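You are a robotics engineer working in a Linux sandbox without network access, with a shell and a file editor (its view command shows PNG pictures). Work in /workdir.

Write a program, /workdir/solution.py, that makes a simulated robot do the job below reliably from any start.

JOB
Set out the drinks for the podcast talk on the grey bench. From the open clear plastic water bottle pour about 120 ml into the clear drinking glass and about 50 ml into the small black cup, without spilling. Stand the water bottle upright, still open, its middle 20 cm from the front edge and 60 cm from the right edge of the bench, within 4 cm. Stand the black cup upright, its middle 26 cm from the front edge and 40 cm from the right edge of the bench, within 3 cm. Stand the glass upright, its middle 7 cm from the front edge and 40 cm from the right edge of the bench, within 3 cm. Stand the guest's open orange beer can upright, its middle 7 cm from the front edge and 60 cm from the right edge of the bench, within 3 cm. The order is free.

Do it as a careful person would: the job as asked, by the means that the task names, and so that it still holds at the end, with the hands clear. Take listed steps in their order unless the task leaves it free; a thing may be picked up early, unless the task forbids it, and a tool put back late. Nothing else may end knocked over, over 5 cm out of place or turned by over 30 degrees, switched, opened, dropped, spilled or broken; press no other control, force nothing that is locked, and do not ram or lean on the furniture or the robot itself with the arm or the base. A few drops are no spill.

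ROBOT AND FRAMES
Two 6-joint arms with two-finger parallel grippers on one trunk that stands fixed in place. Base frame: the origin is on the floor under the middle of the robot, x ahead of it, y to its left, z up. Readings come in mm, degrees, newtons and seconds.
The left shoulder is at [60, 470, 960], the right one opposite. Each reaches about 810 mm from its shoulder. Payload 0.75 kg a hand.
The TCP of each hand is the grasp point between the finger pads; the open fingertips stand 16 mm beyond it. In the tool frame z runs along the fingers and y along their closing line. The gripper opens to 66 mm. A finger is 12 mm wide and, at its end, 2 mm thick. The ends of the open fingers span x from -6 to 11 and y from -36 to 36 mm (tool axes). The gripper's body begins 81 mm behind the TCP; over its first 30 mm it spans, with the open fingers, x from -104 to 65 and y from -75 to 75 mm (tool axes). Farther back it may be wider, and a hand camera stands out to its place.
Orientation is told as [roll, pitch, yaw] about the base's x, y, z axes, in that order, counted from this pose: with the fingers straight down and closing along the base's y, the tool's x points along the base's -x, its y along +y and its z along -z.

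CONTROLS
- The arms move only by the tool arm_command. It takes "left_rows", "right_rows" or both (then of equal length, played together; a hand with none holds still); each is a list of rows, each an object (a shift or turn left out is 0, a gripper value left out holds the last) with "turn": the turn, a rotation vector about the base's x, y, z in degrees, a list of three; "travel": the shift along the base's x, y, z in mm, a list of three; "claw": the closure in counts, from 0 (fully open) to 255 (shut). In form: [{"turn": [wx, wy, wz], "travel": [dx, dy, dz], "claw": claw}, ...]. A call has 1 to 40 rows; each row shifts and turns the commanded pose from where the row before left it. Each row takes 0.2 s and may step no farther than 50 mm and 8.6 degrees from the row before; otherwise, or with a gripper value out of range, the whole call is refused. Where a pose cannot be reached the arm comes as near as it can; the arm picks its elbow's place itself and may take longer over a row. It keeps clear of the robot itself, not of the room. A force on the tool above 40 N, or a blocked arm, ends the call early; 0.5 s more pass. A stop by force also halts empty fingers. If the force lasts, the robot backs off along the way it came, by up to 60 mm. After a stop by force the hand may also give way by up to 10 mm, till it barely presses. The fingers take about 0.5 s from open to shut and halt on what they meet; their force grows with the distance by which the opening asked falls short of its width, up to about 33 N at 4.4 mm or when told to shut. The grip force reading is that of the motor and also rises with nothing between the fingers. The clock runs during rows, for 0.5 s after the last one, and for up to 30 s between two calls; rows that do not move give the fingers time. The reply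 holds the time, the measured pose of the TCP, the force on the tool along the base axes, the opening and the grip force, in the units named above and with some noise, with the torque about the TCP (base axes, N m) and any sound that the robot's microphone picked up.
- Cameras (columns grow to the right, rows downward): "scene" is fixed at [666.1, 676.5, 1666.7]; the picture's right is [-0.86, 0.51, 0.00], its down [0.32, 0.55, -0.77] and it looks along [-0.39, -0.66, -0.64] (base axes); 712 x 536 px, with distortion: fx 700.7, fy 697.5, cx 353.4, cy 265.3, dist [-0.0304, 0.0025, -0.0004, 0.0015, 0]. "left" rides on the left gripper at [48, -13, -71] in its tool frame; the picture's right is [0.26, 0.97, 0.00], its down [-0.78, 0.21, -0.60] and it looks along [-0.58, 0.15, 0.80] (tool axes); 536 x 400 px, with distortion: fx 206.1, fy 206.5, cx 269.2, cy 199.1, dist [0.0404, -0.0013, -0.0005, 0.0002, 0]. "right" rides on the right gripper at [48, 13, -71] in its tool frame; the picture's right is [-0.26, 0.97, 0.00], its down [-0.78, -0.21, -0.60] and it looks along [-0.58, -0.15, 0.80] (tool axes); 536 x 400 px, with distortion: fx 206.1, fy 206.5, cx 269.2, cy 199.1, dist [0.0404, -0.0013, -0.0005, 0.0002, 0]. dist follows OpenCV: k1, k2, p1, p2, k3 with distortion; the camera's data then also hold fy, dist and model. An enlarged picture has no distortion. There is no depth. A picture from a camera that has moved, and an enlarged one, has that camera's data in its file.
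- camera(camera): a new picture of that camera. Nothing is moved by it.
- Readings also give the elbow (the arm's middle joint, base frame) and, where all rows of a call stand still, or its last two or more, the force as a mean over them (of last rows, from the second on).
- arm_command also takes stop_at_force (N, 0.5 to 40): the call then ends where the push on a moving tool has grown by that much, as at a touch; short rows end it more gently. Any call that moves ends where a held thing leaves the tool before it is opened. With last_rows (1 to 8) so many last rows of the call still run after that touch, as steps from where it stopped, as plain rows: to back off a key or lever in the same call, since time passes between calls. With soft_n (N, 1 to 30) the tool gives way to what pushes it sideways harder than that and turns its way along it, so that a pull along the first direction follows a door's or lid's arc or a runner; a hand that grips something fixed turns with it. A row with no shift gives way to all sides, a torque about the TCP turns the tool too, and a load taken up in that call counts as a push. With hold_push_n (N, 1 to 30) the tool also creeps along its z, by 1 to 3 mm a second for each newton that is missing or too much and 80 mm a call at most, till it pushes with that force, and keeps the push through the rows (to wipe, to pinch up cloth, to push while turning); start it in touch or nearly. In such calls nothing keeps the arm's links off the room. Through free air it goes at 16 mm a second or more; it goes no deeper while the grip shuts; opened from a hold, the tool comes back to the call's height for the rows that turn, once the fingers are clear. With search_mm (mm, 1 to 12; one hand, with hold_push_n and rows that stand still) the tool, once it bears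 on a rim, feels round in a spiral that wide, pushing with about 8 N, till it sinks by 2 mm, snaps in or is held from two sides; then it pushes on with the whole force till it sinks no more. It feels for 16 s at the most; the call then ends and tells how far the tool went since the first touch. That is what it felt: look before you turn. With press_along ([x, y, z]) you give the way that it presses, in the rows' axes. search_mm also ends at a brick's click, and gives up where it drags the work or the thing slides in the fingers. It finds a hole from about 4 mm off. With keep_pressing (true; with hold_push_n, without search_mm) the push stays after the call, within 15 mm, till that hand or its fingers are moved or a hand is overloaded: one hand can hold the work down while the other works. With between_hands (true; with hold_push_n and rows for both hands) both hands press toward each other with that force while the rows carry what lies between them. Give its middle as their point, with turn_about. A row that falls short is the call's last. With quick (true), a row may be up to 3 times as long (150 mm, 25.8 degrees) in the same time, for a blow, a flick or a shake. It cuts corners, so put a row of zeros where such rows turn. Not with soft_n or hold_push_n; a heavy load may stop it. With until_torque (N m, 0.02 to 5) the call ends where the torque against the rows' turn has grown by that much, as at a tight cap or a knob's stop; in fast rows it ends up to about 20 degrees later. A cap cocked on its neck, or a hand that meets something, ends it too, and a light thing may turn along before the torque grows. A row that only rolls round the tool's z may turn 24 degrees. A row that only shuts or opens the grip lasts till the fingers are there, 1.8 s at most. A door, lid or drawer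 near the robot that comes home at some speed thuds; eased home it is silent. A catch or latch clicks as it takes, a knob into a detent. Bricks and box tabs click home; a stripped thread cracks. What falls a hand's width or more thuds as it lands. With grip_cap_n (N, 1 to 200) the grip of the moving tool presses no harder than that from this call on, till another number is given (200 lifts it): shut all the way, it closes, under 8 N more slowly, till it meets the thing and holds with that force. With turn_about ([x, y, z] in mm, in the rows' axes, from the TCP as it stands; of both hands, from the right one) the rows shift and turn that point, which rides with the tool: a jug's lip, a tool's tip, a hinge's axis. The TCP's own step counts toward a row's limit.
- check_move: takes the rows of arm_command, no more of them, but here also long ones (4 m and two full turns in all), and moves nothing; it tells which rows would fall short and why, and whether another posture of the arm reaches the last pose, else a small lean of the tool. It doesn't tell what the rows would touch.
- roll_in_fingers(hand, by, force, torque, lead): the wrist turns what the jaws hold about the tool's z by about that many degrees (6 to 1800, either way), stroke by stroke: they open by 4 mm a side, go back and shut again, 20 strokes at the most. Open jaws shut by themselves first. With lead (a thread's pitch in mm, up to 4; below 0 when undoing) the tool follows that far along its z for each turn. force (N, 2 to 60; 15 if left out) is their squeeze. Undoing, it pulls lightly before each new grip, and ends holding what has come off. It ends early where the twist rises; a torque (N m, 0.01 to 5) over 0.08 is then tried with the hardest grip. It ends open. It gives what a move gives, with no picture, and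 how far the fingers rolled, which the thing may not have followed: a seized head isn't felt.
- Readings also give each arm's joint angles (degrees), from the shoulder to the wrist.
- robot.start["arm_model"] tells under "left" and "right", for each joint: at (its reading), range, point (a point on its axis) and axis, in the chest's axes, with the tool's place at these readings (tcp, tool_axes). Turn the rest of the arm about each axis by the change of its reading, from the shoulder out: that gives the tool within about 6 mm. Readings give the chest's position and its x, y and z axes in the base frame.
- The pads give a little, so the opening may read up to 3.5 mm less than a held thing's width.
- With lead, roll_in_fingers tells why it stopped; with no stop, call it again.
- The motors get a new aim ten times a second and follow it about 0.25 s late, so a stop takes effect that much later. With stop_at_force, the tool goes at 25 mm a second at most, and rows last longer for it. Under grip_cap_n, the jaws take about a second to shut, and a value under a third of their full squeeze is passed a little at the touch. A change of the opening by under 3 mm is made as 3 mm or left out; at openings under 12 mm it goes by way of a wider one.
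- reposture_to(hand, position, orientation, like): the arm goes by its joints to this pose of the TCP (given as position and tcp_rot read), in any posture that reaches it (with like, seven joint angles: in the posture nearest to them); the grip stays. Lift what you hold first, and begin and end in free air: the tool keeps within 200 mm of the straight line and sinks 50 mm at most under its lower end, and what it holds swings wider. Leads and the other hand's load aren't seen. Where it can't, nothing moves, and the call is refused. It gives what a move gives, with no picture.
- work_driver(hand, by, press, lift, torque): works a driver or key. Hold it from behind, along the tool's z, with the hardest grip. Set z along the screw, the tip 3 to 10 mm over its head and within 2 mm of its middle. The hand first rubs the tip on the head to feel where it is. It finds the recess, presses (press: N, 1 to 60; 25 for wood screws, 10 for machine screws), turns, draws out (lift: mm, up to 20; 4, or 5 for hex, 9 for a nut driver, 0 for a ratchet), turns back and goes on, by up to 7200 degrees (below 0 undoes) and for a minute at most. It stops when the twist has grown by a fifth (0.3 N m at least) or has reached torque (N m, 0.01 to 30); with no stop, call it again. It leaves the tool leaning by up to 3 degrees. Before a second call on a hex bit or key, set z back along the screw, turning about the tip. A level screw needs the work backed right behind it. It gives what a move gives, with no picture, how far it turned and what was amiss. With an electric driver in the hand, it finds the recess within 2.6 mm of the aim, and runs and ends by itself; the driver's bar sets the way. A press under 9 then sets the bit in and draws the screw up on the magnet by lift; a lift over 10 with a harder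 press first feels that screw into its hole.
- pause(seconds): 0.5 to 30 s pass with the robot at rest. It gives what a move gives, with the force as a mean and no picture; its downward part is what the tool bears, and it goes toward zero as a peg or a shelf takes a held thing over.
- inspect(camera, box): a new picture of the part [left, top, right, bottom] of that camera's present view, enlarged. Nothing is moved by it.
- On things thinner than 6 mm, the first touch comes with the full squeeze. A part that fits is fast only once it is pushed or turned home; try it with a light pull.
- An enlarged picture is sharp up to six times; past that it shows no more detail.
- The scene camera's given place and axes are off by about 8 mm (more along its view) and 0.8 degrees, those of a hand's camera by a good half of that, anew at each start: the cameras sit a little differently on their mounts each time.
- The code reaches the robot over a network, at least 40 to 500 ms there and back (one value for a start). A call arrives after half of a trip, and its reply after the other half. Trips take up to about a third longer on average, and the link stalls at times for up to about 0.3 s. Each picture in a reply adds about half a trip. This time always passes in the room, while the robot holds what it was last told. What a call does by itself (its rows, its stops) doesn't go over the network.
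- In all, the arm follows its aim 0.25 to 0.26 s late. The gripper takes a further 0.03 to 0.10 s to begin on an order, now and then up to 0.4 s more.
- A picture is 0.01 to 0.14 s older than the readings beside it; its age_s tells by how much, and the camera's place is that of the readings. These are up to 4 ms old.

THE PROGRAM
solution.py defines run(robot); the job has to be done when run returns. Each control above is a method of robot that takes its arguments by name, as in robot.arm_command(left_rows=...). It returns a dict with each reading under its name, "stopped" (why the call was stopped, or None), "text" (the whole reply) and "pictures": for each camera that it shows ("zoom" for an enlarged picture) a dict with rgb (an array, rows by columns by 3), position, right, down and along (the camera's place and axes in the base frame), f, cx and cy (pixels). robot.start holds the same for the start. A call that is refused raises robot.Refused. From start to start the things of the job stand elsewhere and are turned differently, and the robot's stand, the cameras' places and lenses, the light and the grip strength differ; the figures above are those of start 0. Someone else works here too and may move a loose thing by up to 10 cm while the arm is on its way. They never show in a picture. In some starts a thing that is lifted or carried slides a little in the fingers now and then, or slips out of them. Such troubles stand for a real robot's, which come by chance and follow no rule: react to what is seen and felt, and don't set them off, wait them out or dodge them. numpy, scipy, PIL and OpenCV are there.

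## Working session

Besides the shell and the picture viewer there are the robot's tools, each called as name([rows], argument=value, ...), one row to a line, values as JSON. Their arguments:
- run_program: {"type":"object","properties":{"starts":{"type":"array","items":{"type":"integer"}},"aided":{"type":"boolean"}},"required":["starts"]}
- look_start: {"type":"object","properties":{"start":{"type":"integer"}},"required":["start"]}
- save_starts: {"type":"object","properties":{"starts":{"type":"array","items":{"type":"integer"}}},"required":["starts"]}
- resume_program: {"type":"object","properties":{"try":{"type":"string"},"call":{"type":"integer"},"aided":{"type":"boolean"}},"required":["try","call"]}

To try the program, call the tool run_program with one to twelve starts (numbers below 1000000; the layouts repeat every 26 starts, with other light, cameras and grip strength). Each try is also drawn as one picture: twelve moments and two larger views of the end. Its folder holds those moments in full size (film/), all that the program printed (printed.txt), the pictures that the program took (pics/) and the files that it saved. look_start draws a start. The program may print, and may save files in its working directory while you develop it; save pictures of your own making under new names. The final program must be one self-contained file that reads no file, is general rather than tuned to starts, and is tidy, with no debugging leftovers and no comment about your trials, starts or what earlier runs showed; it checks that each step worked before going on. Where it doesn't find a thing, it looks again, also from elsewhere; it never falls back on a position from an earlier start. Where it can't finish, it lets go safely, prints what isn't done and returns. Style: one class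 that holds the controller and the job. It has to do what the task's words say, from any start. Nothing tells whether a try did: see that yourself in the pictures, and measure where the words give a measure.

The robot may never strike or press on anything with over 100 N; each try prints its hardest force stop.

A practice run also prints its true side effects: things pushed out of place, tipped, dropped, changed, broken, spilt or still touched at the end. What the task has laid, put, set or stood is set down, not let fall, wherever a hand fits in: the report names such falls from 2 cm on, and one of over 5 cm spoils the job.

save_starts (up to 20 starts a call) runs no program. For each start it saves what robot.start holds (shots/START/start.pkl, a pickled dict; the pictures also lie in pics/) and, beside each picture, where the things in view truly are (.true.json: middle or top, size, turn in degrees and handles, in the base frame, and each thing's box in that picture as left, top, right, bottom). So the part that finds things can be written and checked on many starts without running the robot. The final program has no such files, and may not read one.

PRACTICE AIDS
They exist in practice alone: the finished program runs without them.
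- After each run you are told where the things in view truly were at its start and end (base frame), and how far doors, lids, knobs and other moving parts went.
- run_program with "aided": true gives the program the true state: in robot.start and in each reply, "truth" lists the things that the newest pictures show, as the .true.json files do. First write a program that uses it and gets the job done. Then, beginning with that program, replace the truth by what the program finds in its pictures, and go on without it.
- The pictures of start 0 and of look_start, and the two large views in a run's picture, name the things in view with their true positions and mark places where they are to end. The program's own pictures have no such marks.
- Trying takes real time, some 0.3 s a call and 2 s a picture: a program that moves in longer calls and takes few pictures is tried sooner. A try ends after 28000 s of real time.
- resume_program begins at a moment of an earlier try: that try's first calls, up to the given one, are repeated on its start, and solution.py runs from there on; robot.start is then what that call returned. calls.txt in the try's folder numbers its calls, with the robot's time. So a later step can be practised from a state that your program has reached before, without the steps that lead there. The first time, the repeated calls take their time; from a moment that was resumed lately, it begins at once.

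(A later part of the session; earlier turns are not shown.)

```bash
cd /workdir; cat src/50_plan.py src/60_carry.py
```

```text
    # ---------------------------------------------------------------- planning

    @staticmethod
    def balls(hand, q, opening=66):
        """Balls that cover an arm's fingers, hand and forearm."""
        elbow, wrist, tcp, axes = links(hand, q)
        finger = FINGER_BALLS + [0, opening / 2, 0, 0]
        local = np.vstack([finger, finger * [1, -1, 1, 1], HAND_BALLS])
        return np.vstack([np.c_[tcp + local[:, :3] @ axes.T, local[:, 3]],
                          np.linspace(np.r_[wrist, 42], np.r_[elbow, 42], 6)[1:]])

    def clearance(self, balls, ignore=(), boxes=KEEP_OUT):
        """The smallest gap between the balls and the things, the bench and what stands behind."""
        centres, radii = balls[:, :3] - self.corner, balls[:, 3]
        outside = np.maximum(boxes[:, :1] - centres, centres - boxes[:, 1:])
        gaps = [*(np.linalg.norm(np.maximum(outside, 0), axis=2) + np.minimum(outside.max(2), 0))]
        for name, place in self.at.items():
            if name not in ignore:
                aside = np.hypot(*(balls[:, :2] - place[:2]).T) - THINGS[name]["radius"]
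                above = centres[:, 2] - THINGS[name]["height"]
                gaps.append(np.hypot(np.maximum(aside, 0), np.maximum(above, 0)) + np.minimum(np.maximum(aside, above), 0))
        return (np.array(gaps) - radii).min()

    @staticmethod
    def apart(balls, others):
        return (np.linalg.norm(balls[:, None, :3] - others[:, :3], axis=2) - balls[:, None, 3] - others[:, 3]).min()

    def travel(self, hand, q):
        """Takes an empty hand to a posture, by way of drawn-in ones where the direct way is tight."""
        start = self.joints(hand)
        other = "left" if hand == "right" else "right"
        others = self.balls(other, self.joints(other))
        leave, arrive = np.r_[start[0], REST[1:3], start[3:]], np.r_[q[0], REST[1:3], q[3:]]

        def room(way):
            swept = np.vstack([self.balls(hand, a + (b - a) * share) for a, b in zip([start] + way, way)
                               for share in np.linspace(0.08, 1, 12)])
            return min(self.clearance(swept), self.apart(swept, others), 45) - 4 * len(way)

        for posture in max(([q], [leave, q], [arrive, q], [leave, arrive, q]), key=room):
            self.reposture(hand, posture)

    @staticmethod
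    def holding(hold, foot, azimuth, tip=np.zeros(3)):
        """Tool pose for a held thing with its foot at a place, tipped by a rotation vector."""
        frame = turn(tip) @ turn([0, 0, azimuth])
        return foot + frame @ hold["offset"], frame @ hold["axes"]

    def carrying(self, hold, foot, azimuth, tip=np.zeros(3), ignore=()):
        """The posture for a held thing's pose, and the clearance of the arm and the thing there."""
        name, hand = hold["name"], hold["hand"]
        q = inverse(hand, *self.holding(hold, foot, azimuth, tip), hold["branch"])
        if joint_room(q) < 4:
            return None, -np.inf
        spine = np.linspace(0, THINGS[name]["height"] - 20, 7)[:, None] * turn(tip)[:, 2]
        body = np.c_[foot + spine, np.full(7, THINGS[name]["radius"])]
        return q, min(self.clearance(self.balls(hand, q, hold["widths"][1]), [name]),
                      self.clearance(body, [name, *ignore], KEEP_OUT[1:]))

    def swung(self, hold, start, azimuth, foot):
        """The azimuth with which waist and wrist alone bring a far thing from start to a nearer foot.

        None where the elbow is bent enough to draw the thing in, or where foot is no nearer.
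        """
        hand = hold["hand"]
        q = self.carrying(hold, start + UP * LIFT, azimuth)[0]
        if q is None or q[2] >= hold["bend"]:
            return None
        wrist = links(hand, q)[1]
        arm, reach, before, after = (np.hypot(*side[:2]) for side in (
            wrist - SHOULDER[hand], start - wrist, start - SHOULDER[hand], foot - SHOULDER[hand]))
        if after > before:
            return None
        swing = np.degrees(np.arccos(np.clip((after ** 2 + reach ** 2 - arm ** 2) / (2 * after * reach), -1, 1)))
        side = np.sign(bearing(start - wrist) - bearing(start - SHOULDER[hand]))
        return azimuth + bearing(foot - SHOULDER[hand]) + side * swing - bearing(start - wrist)

    def stations(self, hold, foot, azimuth):
        """Tool places on the way in to a thing, the last one being the grasp, and the tool's axes."""
        place, axes = self.holding(hold, foot, azimuth)
        return [place - axes[:, 2] * back + UP * up for back, up in hold["stations"]] + [place], axes

    def merit(self, hold, foot, azimuth):
        """The clearance of the open hand's way in to a thing, and its joints' room."""
        hand = hold["hand"]
        places, axes = self.stations(hold, foot, azimuth)
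        way = [a + (b - a) * share for a, b in zip(places, places[1:]) for share in (0, 0.33, 0.67)] + places[-1:]
        postures = [inverse(hand, place, axes, hold["branch"]) for place in way]
        room = min(min(joint_room(q), np.inf if q is None else q[2] - 24) for q in postures)
        if room < 3 or np.abs(np.diff(postures, axis=0)).max() > 45:
            return -np.inf, room
        swept = np.vstack([self.balls(hand, q, hold["opening"]) for q in postures])
        return min(self.clearance(swept, [hold["name"]]), self.carrying(hold, foot, azimuth)[1]), room

    def azimuths(self, hold, foot, least):
        """(score, azimuth) of the ways to stand the hand at a thing with at least that clearance, best first."""
        found = []
        for swing in range(-50, 51, 10):
            azimuth = bearing(foot - SHOULDER[hold["hand"]]) + hold["swing"] + swing
            clearance, room = self.merit(hold, foot, azimuth)
            if clearance >= least:
                stretch = max(hold["bend"] - self.carrying(hold, foot, azimuth)[0][2], 0)
                found.append((min(clearance, 25) + 0.6 * min(room, 12) - 0.08 * abs(swing) - 0.5 * stretch, azimuth))
        return sorted(found, reverse=True)

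    def route(self, hold, start, start_azimuth, end, end_azimuth):
        """Postures that carry a thing low over the bench and round the others; None if there's no way."""
        shoulder, cell = SHOULDER[hold["hand"]], 16.0
        swings = start_azimuth - bearing(start - shoulder), end_azimuth - bearing(end - shoulder)
        far = self.swung(hold, start, start_azimuth, end) is not None

        def posture(foot):
            weights = np.linalg.norm([foot - end, foot - start], axis=1) + 1e-6
            azimuth = self.swung(hold, start, start_azimuth, foot) if far else None
            if azimuth is None:
                azimuth = bearing(foot - shoulder) + (swings[0] if far else np.average(swings, weights=weights))
            return self.carrying(hold, foot + UP * LIFT, azimuth)

        least = min(10, posture(start)[1] - 1, posture(end)[1] - 1)
        if least < 0:
            return None
        lowest = np.minimum(self.corner + [45, 60, 0], start)
        queue, seen = [(0.0, 0.0, [(0, 0)])], {(0, 0): 0.0}
        while queue:
            _, cost, path = heapq.heappop(queue)
            if np.linalg.norm(start[:2] + cell * np.array(path[-1]) - end[:2]) < 1.5 * cell:
                feet = np.vstack([start + cell * np.c_[path, np.zeros(len(path))], end])
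                feet[1:-1] = (feet[:-2] + 2 * feet[1:-1] + feet[2:]) / 4
                postures = [posture(foot)[0] for foot in feet]
                sound = all(q is not None for q in postures) and np.abs(np.diff(postures, axis=0)).max() < 35
                return postures if sound else None
            for step in itertools.product((-1, 0, 1), repeat=2):
                near = (path[-1][0] + step[0], path[-1][1] + step[1])
                foot = start + cell * np.array([*near, 0])
                if near in seen or (foot < lowest).any():
                    continue
                q, seen[near] = posture(foot)
                if seen[near] >= least:
                    price = cost + cell * np.hypot(*step) * (1 + max(40 - seen[near], 0) / 8 + max(14 - joint_room(q), 0) / 3)
                    heapq.heappush(queue, (price + np.linalg.norm(foot - end), price, path + [near]))
        return None

    def plan(self, name, goal, **limits):
        """A hold, and azimuths at both ends, with which a thing can be taken to goal; None if none."""
        grip = {**GRIPS[name], **limits}
        for hand in grip["hands"]:
            options = []
            for (rank, dip), offset in itertools.product(enumerate(grip["dips"]), grip["offsets"]):
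                hold = {**grip, "name": name, "hand": hand, "offset": np.array(offset, float), "axes": pointing(0, dip)}
                starts = self.azimuths(hold, self.at[name], 4)[:3]
                ends = self.azimuths(hold, goal, 12)[:2] if starts else []
                for score, first in starts:
                    last = self.swung(hold, self.at[name], first, goal)
                    if last is None:
                        options += [(score + end[0] - 3 * rank, hold, first, end[1]) for end in ends]
                    elif self.merit(hold, goal, last)[0] >= 12:
                        options.append((score - 3 * rank - 30, hold, first, last))
            for _, hold, first, last in sorted(options, key=lambda option: -option[0])[:6]:
                if self.route(hold, self.at[name], first, goal, last) is not None:
                    return hold, first, last
        return None

    def pouring_plan(self, name, goal):
        """Like plan, but with a hold that is good for pouring, and an elbow free to draw the thing in."""
        plan = self.plan(name, goal, hands=["right"], dips=GRIPS[name]["dips"][:1])
        return plan if plan and self.swung(plan[0], self.at[name], plan[1], goal) is None else None

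    def goal(self, name):
        return self.corner + [*GOALS[name][:2], 0]

    def would_plan(self, planner, name, other, spot):
        """Whether a planner would get a thing to its goal with the other on a spot, or gone if that is None."""
        actual = self.at
        self.at = {key: place for key, place in {**actual, other: spot}.items() if place is not None}
        plan = planner(name, self.goal(name))
        self.at = actual
        return plan is not None

    def next_move(self, names, planner):
        """The thing to move next, and where to, so that a planner gets one of names to its goal; None if none."""
        for name in names:
            if planner(name, self.goal(name)):
                return name, self.goal(name)
        spots = [self.corner + [x, y, 0] for x in range(60, 331, 45) for y in range(400, 781, 45)]
        pairs = sorted(itertools.product(THINGS, names),
                       key=lambda pair: (pair[0] not in names, pair[0] == pair[1], GRIPS[pair[0]]["load"]))
        for other, name in pairs:
            if other != name and not self.would_plan(planner, name, other, None):
                continue
            taken = [place for key, place in self.at.items() if key != other] + [self.goal(name)] * (other != name)
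            nearest = sorted(spots, key=lambda spot: np.linalg.norm(spot - self.at[other]))
            free = [spot for spot in [self.goal(other)] + nearest if min(np.linalg.norm(spot - place) for place in taken) > 105]
            for spot in free[:25]:
                if self.plan(other, spot) and self.would_plan(planner, name, other, spot):
                    return other, spot
        return None

    # ---------------------------------------------------------------- carrying

    def holds(self):
        """Whether the jaws still stand as they do on the held thing."""
        narrowest, widest = self.hold["widths"]
        return narrowest < self.opening(self.hold["hand"]) < widest

    def foot(self):
        """Where the held thing's foot is over the bench, and the hand's azimuth."""
        place, axes = self.pose(self.hold["hand"])
        frame = axes @ self.hold["axes"].T
        return np.r_[(place - frame @ self.hold["offset"])[:2], BENCH], bearing(frame[:, 0])

    def fit_hold(self, cameras):
        """Sees how the held thing has slid and swayed in the fingers, and corrects the hold by that."""
        hold, name = self.hold, self.hold["name"]
        tcp, tool = self.pose(hold["hand"])
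        frame = tool @ hold["axes"].T
        top = tcp + frame @ (UP * (THINGS[name]["height"] - 15) - hold["offset"])
        views = [self.photograph(camera) if camera == hold["hand"] else self.enlarge(camera, top, 60) for camera in cameras]

        def poses(changes):
            frames = frame @ Rotation.from_rotvec(np.c_[changes[:, 2:], np.zeros(len(changes))], degrees=True).as_matrix()
            return tcp - frames @ hold["offset"] + (frames @ (changes[:, [0, 0, 1]] * [1, 0, 1])[..., None])[..., 0], frames

        best = np.zeros(4)
        for reach, slack in (((6, 30, 0, 0), 1.2), ((0, 0, 10, 10), 1.2), ((3, 3, 0, 0), 0.4), ((0, 0, 2, 2), 0.4)):
            spans = [np.linspace(-half, half, 31 if half else 1) for half in reach]
            changes = best + np.stack(np.meshgrid(*spans), -1).reshape(-1, 4)
            places, frames = poses(changes)
            score = sum(self.likeness(view, name, places, slack, frames)[0] for view in views)
            best = changes[(score - 0.002 * np.abs(changes).sum(1)).argmax()]
        (foot,), (frame,) = poses(best[None])
        self.hold = {**hold, "offset": (tcp - foot) @ frame, "axes": frame.T @ tool}

    def pick(self, hold, azimuth):
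        """Looks, grips a thing and lifts it a little. False, with the hand clear again, if that failed."""
        name, hand, expected = hold["name"], hold["hand"], dict(self.at)
        places, axes = self.stations(hold, self.at[name], azimuth)
        self.look_out("left" if hand == "right" else "right")
        self.travel(hand, inverse(hand, places[0], axes, hold["branch"]))
        unseen = self.refresh()
        if name in unseen or any(np.linalg.norm(self.at[key] - expected[key]) > 15 for key in expected):
            return False

        place = self.watch(hand, name, 15)[1] if self.move(hand, places[1], axes, step=25, within=4) else None
        if place is None:
            self.move(hand, places[0], axes)
            return False

        self.at[name] = place
        places, axes = self.stations(hold, place, azimuth)
        arrived = (self.move(hand, places[2], axes, step=15, within=1.0, width=hold["opening"])
                   and (self.watch(hand, name, 8)[1] is not None or True) and self.move(hand, places[3], axes, step=5))
        if not arrived:
            self.withdraw(hold, places[3])
            return False

        self.hold = {**hold, "offset": np.r_[hold["offset"][:2], self.pose(hand)[0][2] - BENCH]}
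        del self.at[name]
        self.grip(hand, 0)
        if self.holds():
            self.load[hand] = hold["load"]
            if self.move(hand, *self.holding(self.hold, place + UP * LIFT, azimuth), step=5, within=4) and self.holds():
                return True
        self.put_down()
        return False

    def transport(self, end, azimuth):
        """Carries the held thing low to over a place. False if there's no way or it didn't get there."""
        hand = self.hold["hand"]
        postures = self.route(self.hold, *self.foot(), end, azimuth)
        return (postures is not None and self.follow(hand, postures) and self.holds()
                and self.move(hand, *self.holding(self.hold, end + UP * LIFT, azimuth), step=8, within=3) and self.holds())

    def put_down(self):
        """Sets down what is held where it is, opens, and draws the hand back."""
        hold, hand = self.hold, self.hold["hand"]
        foot, azimuth = self.foot()
        if self.holds():
            self.move(hand, *self.holding(hold, foot + UP * 12, azimuth), step=4)
            self.touching = True
            self.move(hand, *self.holding(hold, foot - UP * 3, azimuth), step=3)
            self.touching = False
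        self.load[hand] = 0.0
        self.grip(hand, hold["opening"])
        self.hold, self.at[hold["name"]] = None, foot
        self.withdraw(hold, self.pose(hand)[0])

    def withdraw(self, hold, grasp):
        """Draws the open hand back from where it grasped, the way it came in."""
        hand, axes = hold["hand"], self.pose(hold["hand"])[1]
        far, near, over = (grasp - axes[:, 2] * back + UP * up for back, up in hold["stations"])
        self.move(hand, over, axes, step=6)
        self.move(hand, near, axes, step=15)
        self.move(hand, far, axes, step=25, width=66)

    def carry(self, name, goal):
        """One attempt at taking a thing to a place; the things are looked for afterwards."""
        hold, first, last = self.plan(name, goal)
        if self.pick(hold, first):
            self.transport(goal, last)
            self.put_down()
        self.look_round()

    def misplaced(self, names):
        return [name for name in names if np.linalg.norm(self.at[name] - self.goal(name)) > 0.55 * GOALS[name][2]]

    def arrange(self, names):
        """Stands things on their goals, moving aside what is in the way."""
        for _ in range(10):
            move = self.next_move(self.misplaced(names), self.plan) if self.misplaced(names) else None
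            if move is None:
                break
            self.carry(*move)
        if self.misplaced(names):
            raise RuntimeError(f"the {' and the '.join(self.misplaced(names))} can't be placed")
```

```bash
cd /workdir; cat src/70_pour.py src/80_job.py src/99_run.py; ls dev
```

```text
    # ----------------------------------------------------------------- pouring

    def tipped(self, name, stance, tilt):
        """The bottle's foot, azimuth and tip for a tilt on the way from beside a vessel to over it."""
        azimuth, toward = stance[0], heading(sum(stance))
        tip = np.cross(UP, toward) * tilt
        cosine, sine = max(np.cos(np.radians(tilt)), 0), np.sin(np.radians(tilt))
        height = max(74, THINGS[name]["height"] + 16 + 45 * cosine, LIFT + 212.5 * cosine + 16 * sine)
        lip = self.at[name] + UP * height - toward * np.interp(tilt, [0, 40], [114, 4])
        return lip - turn(tip) @ (UP * 212.5 + toward * 10.8), azimuth, tip

    def stances(self, hold, name):
        """The (azimuth, turn from it to the vessel) from which the bottle can pour into a vessel, best first."""
        found = []
        for swing, side in itertools.product(range(-30, 36, 5), (80, 75, 70)):
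            stance = bearing(self.at[name] - SHOULDER["right"]) + swing, side
            postures, clearances = zip(*(self.carrying(hold, *self.tipped(name, stance, tilt), ignore=[name])
                                         for tilt in range(0, 106, 7)))
            if min(clearances) >= 12 and np.abs(np.diff(postures, axis=0)).max() < 25:
                room = min(joint_room(q) for q in postures)
                found.append((min(*clearances, 20) + 0.5 * min(room, 20) - 0.1 * abs(swing), stance))
        return [stance for _, stance in sorted(found, reverse=True)]

    def vantage(self, name, stance):
        """A posture from which the left camera sees the water in a vessel, clear of the pouring arm."""
        busy = np.vstack([self.balls("right", self.carrying(self.hold, *self.tipped(name, stance, tilt))[0])
                          for tilt in range(0, 106, 21)])
        target, options = self.at[name] + UP * 0.8 * THINGS[name]["height"], []
        for (rank, elevation), distance, aside, roll, branch in itertools.product(
                enumerate(WATER[name]["elevations"]), range(260, 521, 40), (0, -15, 15), (0, -60, 60, -120, 120), (1, -1)):
            ray = heading(bearing(SHOULDER["left"] - target) + aside) + UP * np.tan(np.radians(elevation))
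            eye = target + unit(ray) * distance
            q = inverse("left", *self.looking("left", eye, target, roll, 27), branch)
            if joint_room(q) > 10 and q[2] > 35:
                balls = self.balls("left", q)
                room = min(self.clearance(balls), self.apart(balls, busy) - 30)
                if room > 25 and self.clearance(np.linspace(np.r_[target, 40], np.r_[eye, 10], 12), [name], KEEP_OUT[1:]) > 0:
                    options.append((min(room, 50) - 10 * rank - distance / 10 - np.abs(q[3:] - REST[3:]).sum() / 20, q))
        if not options:
            raise RuntimeError(f"there is no place from which to watch the {name}")
        return max(options, key=lambda option: option[0])[1]

    def water_edge(self, view, name, place):
        """Heights in a vessel, and how strongly the far edge of a water surface shows at each."""
        bore = BORES[name]
        heights = np.arange(bore[0][0], bore[0][1], 0.25)
        outward = np.array([heading(bearing(place - view["place"]) + angle) for angle in range(-50, 51)])
        wall = place + np.interp(heights, *bore)[:, None, None] * outward + heights[:, None, None] * UP
        tint = np.log(view["image"].astype(np.float32) + 4) @ np.float32(WATER[name]["tint"])
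        unrolled = cv2.blur(self.sample(tint, project(view, wall)), (9, 1))
        steps = cv2.filter2D(unrolled, -1, np.r_[np.ones(6), 0, -np.ones(6)][:, None] / 6, borderType=cv2.BORDER_REPLICATE)
        if name == "cup":
            at_rim = wall - place + (view["place"] - wall) * (
                (BENCH + bore[0][1] - wall[..., 2:]) / (view["place"][2] - wall[..., 2:]))
            steps[(np.hypot(at_rim[..., 0], at_rim[..., 1]) > bore[1][1] - 3.5) & (at_rim @ outward[50] < 0)] = np.nan
        steps[(np.isfinite(steps).sum(1) < 30) | (heights > bore[0][1] - 3)] = 0
        return heights, np.nanpercentile(steps, 35, axis=1)

    def tilt(self, stance):
        """How far the held bottle is tipped towards the vessel."""
        axis = self.pose("right")[1] @ self.hold["axes"][2]
        return np.degrees(np.arctan2(axis @ heading(sum(stance)), axis[2]))

    def tip_to(self, name, stance, tilt):
        """Tips the bottle, easing off towards the end. False if it was stopped or lost."""
        way = tilt - self.tilt(stance)
        short = np.r_[0, np.cumsum(np.minimum(0.3 + 0.12 * np.arange(60), 3))]
        tilts = tilt - np.sign(way) * short[short <= abs(way)][::-1]
        postures = [self.carrying(self.hold, *self.tipped(name, stance, angle))[0] for angle in tilts]
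        if any(q is None for q in postures):
            raise RuntimeError("the wrist can't tip the bottle far enough")
        return self.follow("right", postures) and self.holds()

    def gauge(self, name, background, sip):
        """What a vessel holds after a sip, read once its water has come to rest; None if the vessel is gone."""
        had, readings = self.poured[name], []
        for _ in range(5):
            self.state = self.robot.pause(seconds=1.5)
            view, place = self.watch("left", name, 22)
            if place is None:
                return None
            heights, steps = self.water_edge(view, name, place)
            contents = np.array([content(name, height) for height in heights])
            steps = (steps - background) * (contents > had - 15) * (contents < had + 90)
            if steps.max() > WATER[name]["step"]:
                readings.append(contents[steps.argmax()])
            elif had < 10 and not readings:
                return had
            if len(readings) > 1 and abs(readings[-1] - readings[-2]) < 3:
                return np.mean(readings[-2:])
        return np.median(readings) if readings else had + sip

    def dose(self, name, stance):
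        """Pours sip by sip, tipping the bottle back after each, until a vessel has its drink.

        brink is what the bottle retains at the tilt where it begins to drip. Since the water
        is slow to run out, a sip needs more tilt than its volume alone would ask for.
        """
        for tilt in (0, 60):
            if not self.tip_to(name, stance, tilt):
                return
            view, place = self.watch("left", name, 22)
            if place is None:
                return
            along = unit((place - view["place"]) * [1, 1, 0])
            self.at[name] = place + along * (along @ (self.at[name] - place))
        background = self.water_edge(view, name, place)[1].clip(0, None) * (self.poured[name] == 0)
        tilts = np.arange(55.0, 103.0)
        retention = np.array([retained(tilt) for tilt in tilts])
        self.brink += 30
        while name in self.unserved():
            believed = retained(self.tilt(stance))
            self.fit_hold(["right", "left"])
            self.brink += retained(self.tilt(stance)) - believed
            if self.brink < retention[-1] + 5:
                raise RuntimeError("the bottle is empty")
            sip = np.clip(0.7 * (DRINKS[name] - self.poured[name]), 5, WATER[name]["sip"])
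            if not self.tip_to(name, stance, np.interp(1.7 * sip - self.brink, -retention, tilts)):
                return
            self.state = self.robot.pause(seconds=1.5)
            tilt = self.tilt(stance)
            if not self.tip_to(name, stance, tilt - 3.5):
                return
            poured = self.gauge(name, background, sip)
            if poured is None:
                return
            self.brink = retained(tilt) + 0.7 * max(poured - self.poured[name], 0)
            self.poured[name] = poured

    def pour(self, name):
        """Takes the held bottle to a vessel, pours, and rights it again. False if that was cut short."""
        for stance in self.stances(self.hold, name)[:5]:
            beside = self.tipped(name, stance, 0)[0] - UP * LIFT
            if self.route(self.hold, *self.foot(), beside, stance[0]) is not None:
                break
        else:
            raise RuntimeError(f"there is no room to pour into the {name}")
        if not self.transport(beside, stance[0]):
            return False
        self.travel("left", self.vantage(name, stance))
        try:
            self.dose(name, stance)
        finally:
            if self.holds():
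                self.tip_to(name, stance, 0)
        self.look_out("left")
        return name not in self.unserved() and self.holds()

    def unserved(self):
        return [name for name in DRINKS if self.poured[name] < DRINKS[name] - 4]

    def serve(self):
        """One attempt at fetching the bottle, pouring what is still wanted and standing it on its place."""
        goal = self.goal("bottle")
        for _ in range(5):
            plan = self.pouring_plan("bottle", goal)
            move = None if plan else self.next_move(["bottle"], self.pouring_plan) or self.next_move(["bottle"], self.plan)
            if move is None:
                break
            self.carry(*move)
        if plan is None:
            raise RuntimeError("there is no clear way to fetch the bottle")
        hold, first, last = plan
        if self.pick(hold, first):
            all(self.pour(name) for name in self.unserved())
            if self.holds():
                self.transport(goal, last)
            self.put_down()
        self.look_round()

    # ----------------------------------------------------------------- the job

    def work(self):
        """Places the empty vessels, pours into them where they stand, and then places bottle and can."""
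        if len(self.at) < len(THINGS):
            self.survey()
        self.look_round()
        for _ in range(5):
            if self.unserved():
                self.arrange(["cup", "glass"])
                self.serve()
        self.arrange(["bottle"])
        self.arrange(list(THINGS))

    def let_go(self):
        """Sets down whatever is held, and lifts both hands clear."""
        try:
            if self.hold is not None:
                self.put_down()
            for hand in SHOULDER if self.corner is not None else ():
                self.look_out(hand)
        except (RuntimeError, self.robot.Refused) as trouble:
            print(f"While letting go: {trouble}.")

    def undone(self):
        """What is still to do, in words."""
        return ([f"the {name} has {self.poured[name]:.0f} of its {DRINKS[name]:.0f} ml" for name in self.unserved()]
                + [f"the {name} isn't on its place" for name in THINGS if name not in self.at or self.misplaced([name])])

    def run(self):
        for _ in range(4):
            try:
                self.work()
                break
            except (RuntimeError, self.robot.Refused) as trouble:
                print(f"Interrupted: {trouble}.")
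                self.let_go()
        if self.undone():
            print(f"Not done: {'; '.join(self.undone())}.")
        else:
            print(f"Done: {self.poured['glass']:.0f} ml in the glass, {self.poured['cup']:.0f} ml in the cup.")


def run(robot):
    DrinksJob(robot).run()
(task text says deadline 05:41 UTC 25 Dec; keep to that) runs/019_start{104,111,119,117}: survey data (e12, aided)
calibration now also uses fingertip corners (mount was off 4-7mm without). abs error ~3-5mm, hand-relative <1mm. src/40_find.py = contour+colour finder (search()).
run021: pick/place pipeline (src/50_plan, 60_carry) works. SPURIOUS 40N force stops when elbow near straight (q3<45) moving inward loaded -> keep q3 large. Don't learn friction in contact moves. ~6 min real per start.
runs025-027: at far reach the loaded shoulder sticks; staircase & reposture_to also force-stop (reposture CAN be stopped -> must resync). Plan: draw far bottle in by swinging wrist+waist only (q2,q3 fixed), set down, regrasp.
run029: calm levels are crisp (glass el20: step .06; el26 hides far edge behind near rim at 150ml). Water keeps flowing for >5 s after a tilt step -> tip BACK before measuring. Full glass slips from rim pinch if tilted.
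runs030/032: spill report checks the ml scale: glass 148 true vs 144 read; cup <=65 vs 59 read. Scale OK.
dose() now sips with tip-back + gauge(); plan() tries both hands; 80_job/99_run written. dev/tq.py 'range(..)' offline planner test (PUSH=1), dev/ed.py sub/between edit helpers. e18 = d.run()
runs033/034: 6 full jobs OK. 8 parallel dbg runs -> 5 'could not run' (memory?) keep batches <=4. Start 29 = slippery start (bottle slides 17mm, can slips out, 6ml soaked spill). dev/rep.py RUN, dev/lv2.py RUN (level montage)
b.sh
ba.py
cal2.py
core.py
dbg.py
e1.py
e10.py
e11.py
e12.py
e13.py
e14.py
e15.py
e16.py
e17.py
e18.py
e19.py
e2.py
e20.py
e21.py
e3.py
e4.py
e5.py
e6.py
e7.py
e8.py
e9.py
ed.py
geo.py
lib.py
ls.py
lv.py
lv2.py
m.png
m0.png
m1.png
m2.png
m3.png
m4.png
mont.py
pba.py
pba1.py
pba2.py
rep.py
ring.py
sp.py
sv.py
t.py
t2.py
t3.py
tc.py
tf.py
tf2.py
tf3.py
tint.py
tp.py
tq.py
truth.py
up.py
vis.py
x.sh
```

```bash
cd /workdir; cat dev/dbg.py dev/x.sh dev/e18.py dev/e21.py dev/rep.py dev/lv2.py dev/sv.py dev/ed.py; ls runs; free -m
```

```text
import pickle
np.set_printoptions(suppress=True,linewidth=200,precision=1)
_LOG=[]
def lp(*a): _LOG.append(' '.join(str(np.round(x,2) if isinstance(x,(float,np.floating)) else x) for x in a))
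NAMES={'bottle':'water bottle','glass':'glass','cup':'mixing cup','can':'open beer can'}
CAL={10:dict(right=[5.6,1.8,-2,-.5,0,.2,-.4,-.1,.5,1.7,-1.4,1.5],left=[-3.3,.8,-5.2,.3,.3,0,1.1,-.2,0,-2.9,-.7,.5]),
     4:dict(right=[-.9,-.6,2.5,.1,-.1,-.2,.6,-.1,-.2,-1.8,-1.6,-1.5],left=[-1.9,-2.3,7,.4,-.2,.2,0,-.3,.3,-.2,.7,2.8])}
class Spy:
    def __init__(s,r): s.r=r; s.truth={}; s.n=0; s.Refused=r.Refused; s.start=r.start; s.take(r.start)
    def take(s,x):
        for t in x.get('truth') or []: s.truth[t['name']]=t
        if 'time_s' in x: s.t=x['time_s']
        return x
    def __getattr__(s,k):
        def f(**a):
            s.n+=1; x=s.take(getattr(s.r,k)(**a))
            if x.get('stopped'): lp('STOPPED',s.n,x['stopped'])
            for l in x['text'].split('\n'):
                if any(w in l for w in('sound','reach','short','slip','left the','heard')): lp('TEXT',s.n,l[:200])
            return x
        return f
class Dbg(DrinksJob):
    def __init__(s,robot):
        super().__init__(Spy(robot)); s.views=[]; s.tag=''
    def restore(s,run):
        c=pickle.load(open(f'/workdir/runs/{run}/cal.pkl','rb')); s.joint_error,s.mount_error=c['je'],c['me']; s.corner=c.get('corner'); s.at=c.get('at',{})
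        s.robot.start=dict(s.robot.start,pictures={c:s.robot.camera(camera=c)['pictures'][c] for c in('left','right','scene')})
        for h in SHOULDER: s.command[h]=s.read_joints(h)
    def cal(s,k):
        for h in SHOULDER: s.mount_error[h]=np.array(CAL[k][h][:6],float); s.joint_error[h]=np.array(CAL[k][h][6:],float)
    def photograph(s,camera,box=None):
        v=super().photograph(camera,box); v['tag']=s.tag; v['box']=box; v['call']=s.robot.n; v['truth']=dict(s.robot.truth); v['t']=s.robot.t
        v['tool']={h:s.pose(h) for h in SHOULDER}; v['width']={h:s.opening(h) for h in SHOULDER}; s.views.append(v); return v
    def move(s,hand,place,axes,*a,**k):
        n=s.robot.n; r=super().move(hand,place,axes,*a,**k); p,R=s.pose(hand)
        lp(f'#{s.robot.n} t{s.robot.t} move',hand[0],s.robot.n-n,place,'miss',p-place,turn_vector(R@axes.T),'q',s.joints(hand).round(0),'w',s.opening(hand),'F%d'%np.linalg.norm(s.state[hand+'_wrist_force'])); return r
    def grip(s,hand,width):
        r=super().grip(hand,width); lp(f'#{s.robot.n} grip',hand[0],width,'->',s.opening(hand),s.state[hand+'_grip_force'],s.pose(hand)[0]); return r
    def search(s,views,name,middle,reach,*a,**k):
        p,sc=super().search(views,name,middle,reach,*a,**k); t=s.robot.truth.get(NAMES[name])
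        lp(f'   search {name} v{len(s.views)-1} n{len(views)} r{np.max(reach)}',p[:2],'%.2f'%sc,'err',(p[:2]-t['centre'][:2]) if t else None); return p,sc
    def find_bench(s,views):
        c=super().find_bench(views); t=s.robot.truth.get('face towel'); lp('bench',c,np.array(t['centre'][:2])-[231,174] if t else None); return c
    def calibrate(s,views):
        k=super().calibrate(views); lp('calib',k,s.joint_error,s.mount_error); return k
    def pick(s,hold,az):
        s.tag='pick '+hold['name']; lp('PICK',hold['name'],hold['offset'],'dip',np.degrees(np.arcsin(-hold['axes'][2,2])),'az',az); r=super().pick(hold,az); lp('PICKED',r); s.tr(hold['name']); s.tag='after '+hold['name']; return r
    def transport(s,end,az):
        r=super().transport(end,az); lp('TRANSPORTED',r,end); s.tr(s.hold['name']); return r
    def put_down(s):
        n=s.hold['name']; super().put_down(); lp('PUT',n,s.at[n]); s.tr(n)
    def reposture(s,hand,q):
        super().reposture(hand,q); lp(f'#{s.robot.n} t{s.robot.t} repost',hand[0],q.round(0),'miss',s.joints(hand)-q)
    def fit_hold(s,c):
        t=s.tag; s.tag='fit'; super().fit_hold(c); s.tag=t; h=s.hold; p,R=s.pose(h['hand']); F=R@h['axes'].T; T=s.robot.truth.get(NAMES[h['name']]); H=THINGS[h['name']]['height']
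        lp('   fit',c,'v',len(s.views)-1,'off',h['offset'],'lean',turn_vector(h['axes']@pointing(0,10).T),'mid err',(p+F@(UP*H/2-h['offset'])-T['centre']) if T else None,'tilt %.1f'%np.degrees(np.arccos(F[2,2])),T and T['tilt'])
    def tip_to(s,name,st,t):
        r=super().tip_to(name,st,t); p,R=s.pose('right'); F=R@s.hold['axes'].T; lip=p+F@(UP*212.5-s.hold['offset']); lip=lip+turn(s.tipped(name,st,t)[2])@heading(sum(st))*10.8-s.at[name]
        lp(f'#{s.robot.n} t{s.robot.t} tip',name,'%.1f -> %.1f'%(t,s.tilt(st)),r,'lip',np.array([lip@heading(sum(st)),lip@heading(sum(st)+90),lip[2]]),'poured %.0f'%s.poured[name],'R %.0f brink %.0f'%(retained(s.tilt(st)),s.brink),'w',s.opening('right')); return r
    def water_edge(s,v,n,p):
        h,S=super().water_edge(v,n,p); k=S.argmax(); v['vessel']=(n,p); lp('   water v',len(s.views)-1,'h %.2f step %.3f second %.3f ml %.0f'%(h[k],S[k],S[np.abs(h-h[k])>3].max(),content(n,h[k]))); return h,S
    def watch(s,h,n,l):
        t=s.tag; s.tag=f'watch{l} '+n; r=super().watch(h,n,l); s.tag=t
        if l<20: lp('WATCH',l,n,None if r[1] is None else r[1]-s.at[n])
        return r
    def vantage(s,n,st):
        q=super().vantage(n,st); lp('POUR',n,'stance',np.array(st),'swing %.0f'%(st[0]-bearing(s.at[n]-SHOULDER['right'])),'vantage',q); return q
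    def txy(s,n): return np.r_[s.robot.truth[NAMES[n]]['centre'][:2],BENCH]
    def tr(s,n):
        t=s.robot.truth.get(NAMES[n])
        if t: lp('   truth',n,t['centre'],'tilt',t['tilt'],'yaw',t['yaw'],t['foot_top_z'])
    def save(s):
        pickle.dump([{k:x for k,x in v.items() if isinstance(k,str) and k!='colours'} for v in s.views],open('views.pkl','wb')); open('log.txt','w').write('\n'.join(_LOG)+'\n')
        pickle.dump(dict(je=s.joint_error,me=s.mount_error,corner=s.corner,at=s.at,hold=s.hold,poured=s.poured),open('cal.pkl','wb'))
def run(robot):
    d=Dbg(robot)
    try: body(d)
    except Exception:
        import traceback; lp(traceback.format_exc()); print(traceback.format_exc()[-600:])
    finally: d.save()
#!/bin/sh
# experiment build: src parts (without the tail) + dbg + dev/$1.py
cd /workdir; cat $(ls src/*.py | grep -v 99_) dev/dbg.py > dev/core.py; cat dev/core.py dev/$1.py > solution.py; python3 -m py_compile solution.py
def body(d):
    d.tag='survey'; d.run()
    print({n:(d.at[n]-d.goal(n))[:2].round() for n in d.at})
def body(d):
    d.restore('034_start29'); del d.at['bottle']; d.at['can']=np.array([433,26,915.])
    d.hold={**GRIPS['bottle'],'name':'bottle','hand':'right','offset':np.array([3,0,103.]),'axes':pointing(0,10)}; d.load['right']=3.5
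    st=(38.7,75); n='cup'; d.tip_to(n,st,60); d.fit_hold(['right','left']); d.tip_to(n,st,78); d.fit_hold(['right','left'])
    for t in (85,86,87,89):
        d.tip_to(n,st,t); d.tag=f'flow {t}'
        for k in range(4):
            d.enlarge('scene',d.at[n]+UP*55-heading(sum(st))*20,48); d.robot.pause(seconds=.5)
        d.tr('bottle'); d.tip_to(n,st,t-3.5); d.tag='back'; d.enlarge('scene',d.at[n]+UP*55-heading(sum(st))*20,48); d.robot.pause(seconds=2)
"""short report of dbg runs"""
import sys,glob,re
for f in sorted(glob.glob(f'/workdir/runs/{sys.argv[1]}*/log.txt')):
    print('=====',f.split('/')[-2]); L=open(f).read().split('\n'); out=''
    for i,l in enumerate(L):
        if l.startswith(('STOPPED','TEXT','Trace')): out+='\n  !! '+l[:170]+'\n'
        elif l.startswith('calib'): out+=l[:10]+' '
        elif l.startswith('PICK '): out+='\n'+re.sub(r'\s+',' ',l)[5:]+' '
        elif l.startswith(('PICKED','TRANSP')): out+=l.split()[0][0]+l.split()[1][0]+' '
        elif ' grip ' in l and ' 0 ->' in l: out+='w'+l.split()[5]+' '
        elif l.startswith('   truth'): out+='t'+l.split('tilt ')[1].split()[0]+' '
        elif l.startswith('PUT'):
            m=re.findall(r'-?\d+\.?\d*',l); t=re.findall(r'-?\d+\.?\d*',L[i+1]); out+='PUT(%+.0f,%+.0f) '%(float(t[0])-float(m[0]),float(t[1])-float(m[1]))
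        elif l.startswith('POUR'): out+='\n  '+l.split()[1]+': '
        elif ' tip ' in l and 'water' not in l:
            if i+1<len(L) and i+2<len(L) and ' tip ' in L[i+1]: out+=' | '+l.split('-> ')[1].split()[0]+':'
        elif l.startswith('   water'): p=l.split(); out+=' %s(%s)'%(p[-1],p[6].lstrip('0')[:4])
    print(out)
"""last level view of each vessel in each run, upright, with the height read marked"""
import sys; sys.path.insert(0,'/workdir/dev')
from up import *
class R0: start={}
J=DrinksJob(R0()); ims=[]
for f in sorted(glob.glob(f'/workdir/runs/{sys.argv[1]}*/views.pkl')):
    V=pickle.load(open(f,'rb'))
    for n in DRINKS:
        W=[v for v in V if v.get('vessel',[0])[0]==n]
        if not W: continue
        v=W[-1]; p=v['vessel'][1]; h,S=J.water_edge(v,n,p); S[h<6]=0; k=h[S.argmax()]; H=THINGS[n]['height']
        v=dict(v,image=norm8(v['image'],1.3 if n=='glass' else 2)); r=np.interp(k,*BORES[n]); b=bearing(p-v['place'])
        dots(v['image'],v,np.array([p+heading(b+a)*r+UP*k for a in (-70,-60,-50,50,60,70)]))
        im=upright(v,p,(48,62) if n=='glass' else (36,46.5),2.6 if n=='glass' else 3.467,H/2)[...,::-1].copy(); im=cv2.resize(im,(250,322))
        cv2.putText(im,'%s %.0f ml'%(f.split('/')[-2][9:],content(n,k)),(4,14),0,.5,(0,255,255),1); ims.append(im)
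mont(ims,'/workdir/dev/m.png',min(len(ims),6 if len(ims)<13 else 8))
import sys,pickle,cv2,numpy as np,glob,argparse
sys.path.insert(0,'/workdir/dev'); from mont import mont
a=argparse.ArgumentParser(); a.add_argument('run'); a.add_argument('sel',nargs='?',default=':'); a.add_argument('-c',type=int,default=4); a.add_argument('-H',type=int,default=300); a.add_argument('-g',type=float,default=1.5); a.add_argument('-k',default='')
a=a.parse_args(); V=list(enumerate(pickle.load(open(glob.glob(f'/workdir/runs/{a.run}*/views.pkl')[0],'rb'))))
V=[(i,v) for i,v in V if a.k in v['camera']+('Z' if v['box'] is not None else 'F')+':'+v['tag']]
S=[]
for s in a.sel.split(','): S+=eval(f'V[{s}]') if ':' in s else [V[int(s)]]
ims=[]
for i,v in S:
    im=v['image'][...,::-1]; im=cv2.resize(im,(int(im.shape[1]*a.H/im.shape[0]),a.H),interpolation=cv2.INTER_AREA if a.H<im.shape[0] else cv2.INTER_CUBIC)
    im=(255*(im/255.)**(1/a.g)).astype(np.uint8); cv2.putText(im,f"{i} {v['camera'][0]} {v['tag']}",(4,14),0,.45,(0,255,255),1); ims.append(im)
mont(ims,'/workdir/dev/m.png',a.c); print(len(V),'views')
def sub(path, old, new):
    s=open(path).read(); assert s.count(old)==1,(path,old[:50],s.count(old)); open(path,'w').write(s.replace(old,new))
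def between(path, start, end, new):
    s=open(path).read(); a=s.index(start); b=s.index(end,a) if end else len(s); open(path,'w').write(s[:a]+new+s[b:])
003_start3
004_start4
005_start10
005_start4
006_start10
007_start10
008_start10
009_start10
010_start10
011_start10
011_start4
011_start5
012_start10
013_start10
014_start10
015_start10
016_start10
017_start10
018_start10
019_start104
019_start111
019_start117
019_start119
020_start10
021_start30
021_start41
022_start30
023_start30
024_start30
025_start30
026_start30
027_start30
028_start32
028_start56
029_start32
030_start32
031_start32
032_start32
033_start50
033_start56
033_start67
034_start26
034_start27
034_start28
034_start29
034_start33
034_start34
034_start35
034_start36
035_start29
               total        used        free      shared  buff/cache   available
Mem:            3984         360        3580          13         267        3624
Swap:              0           0           0
```

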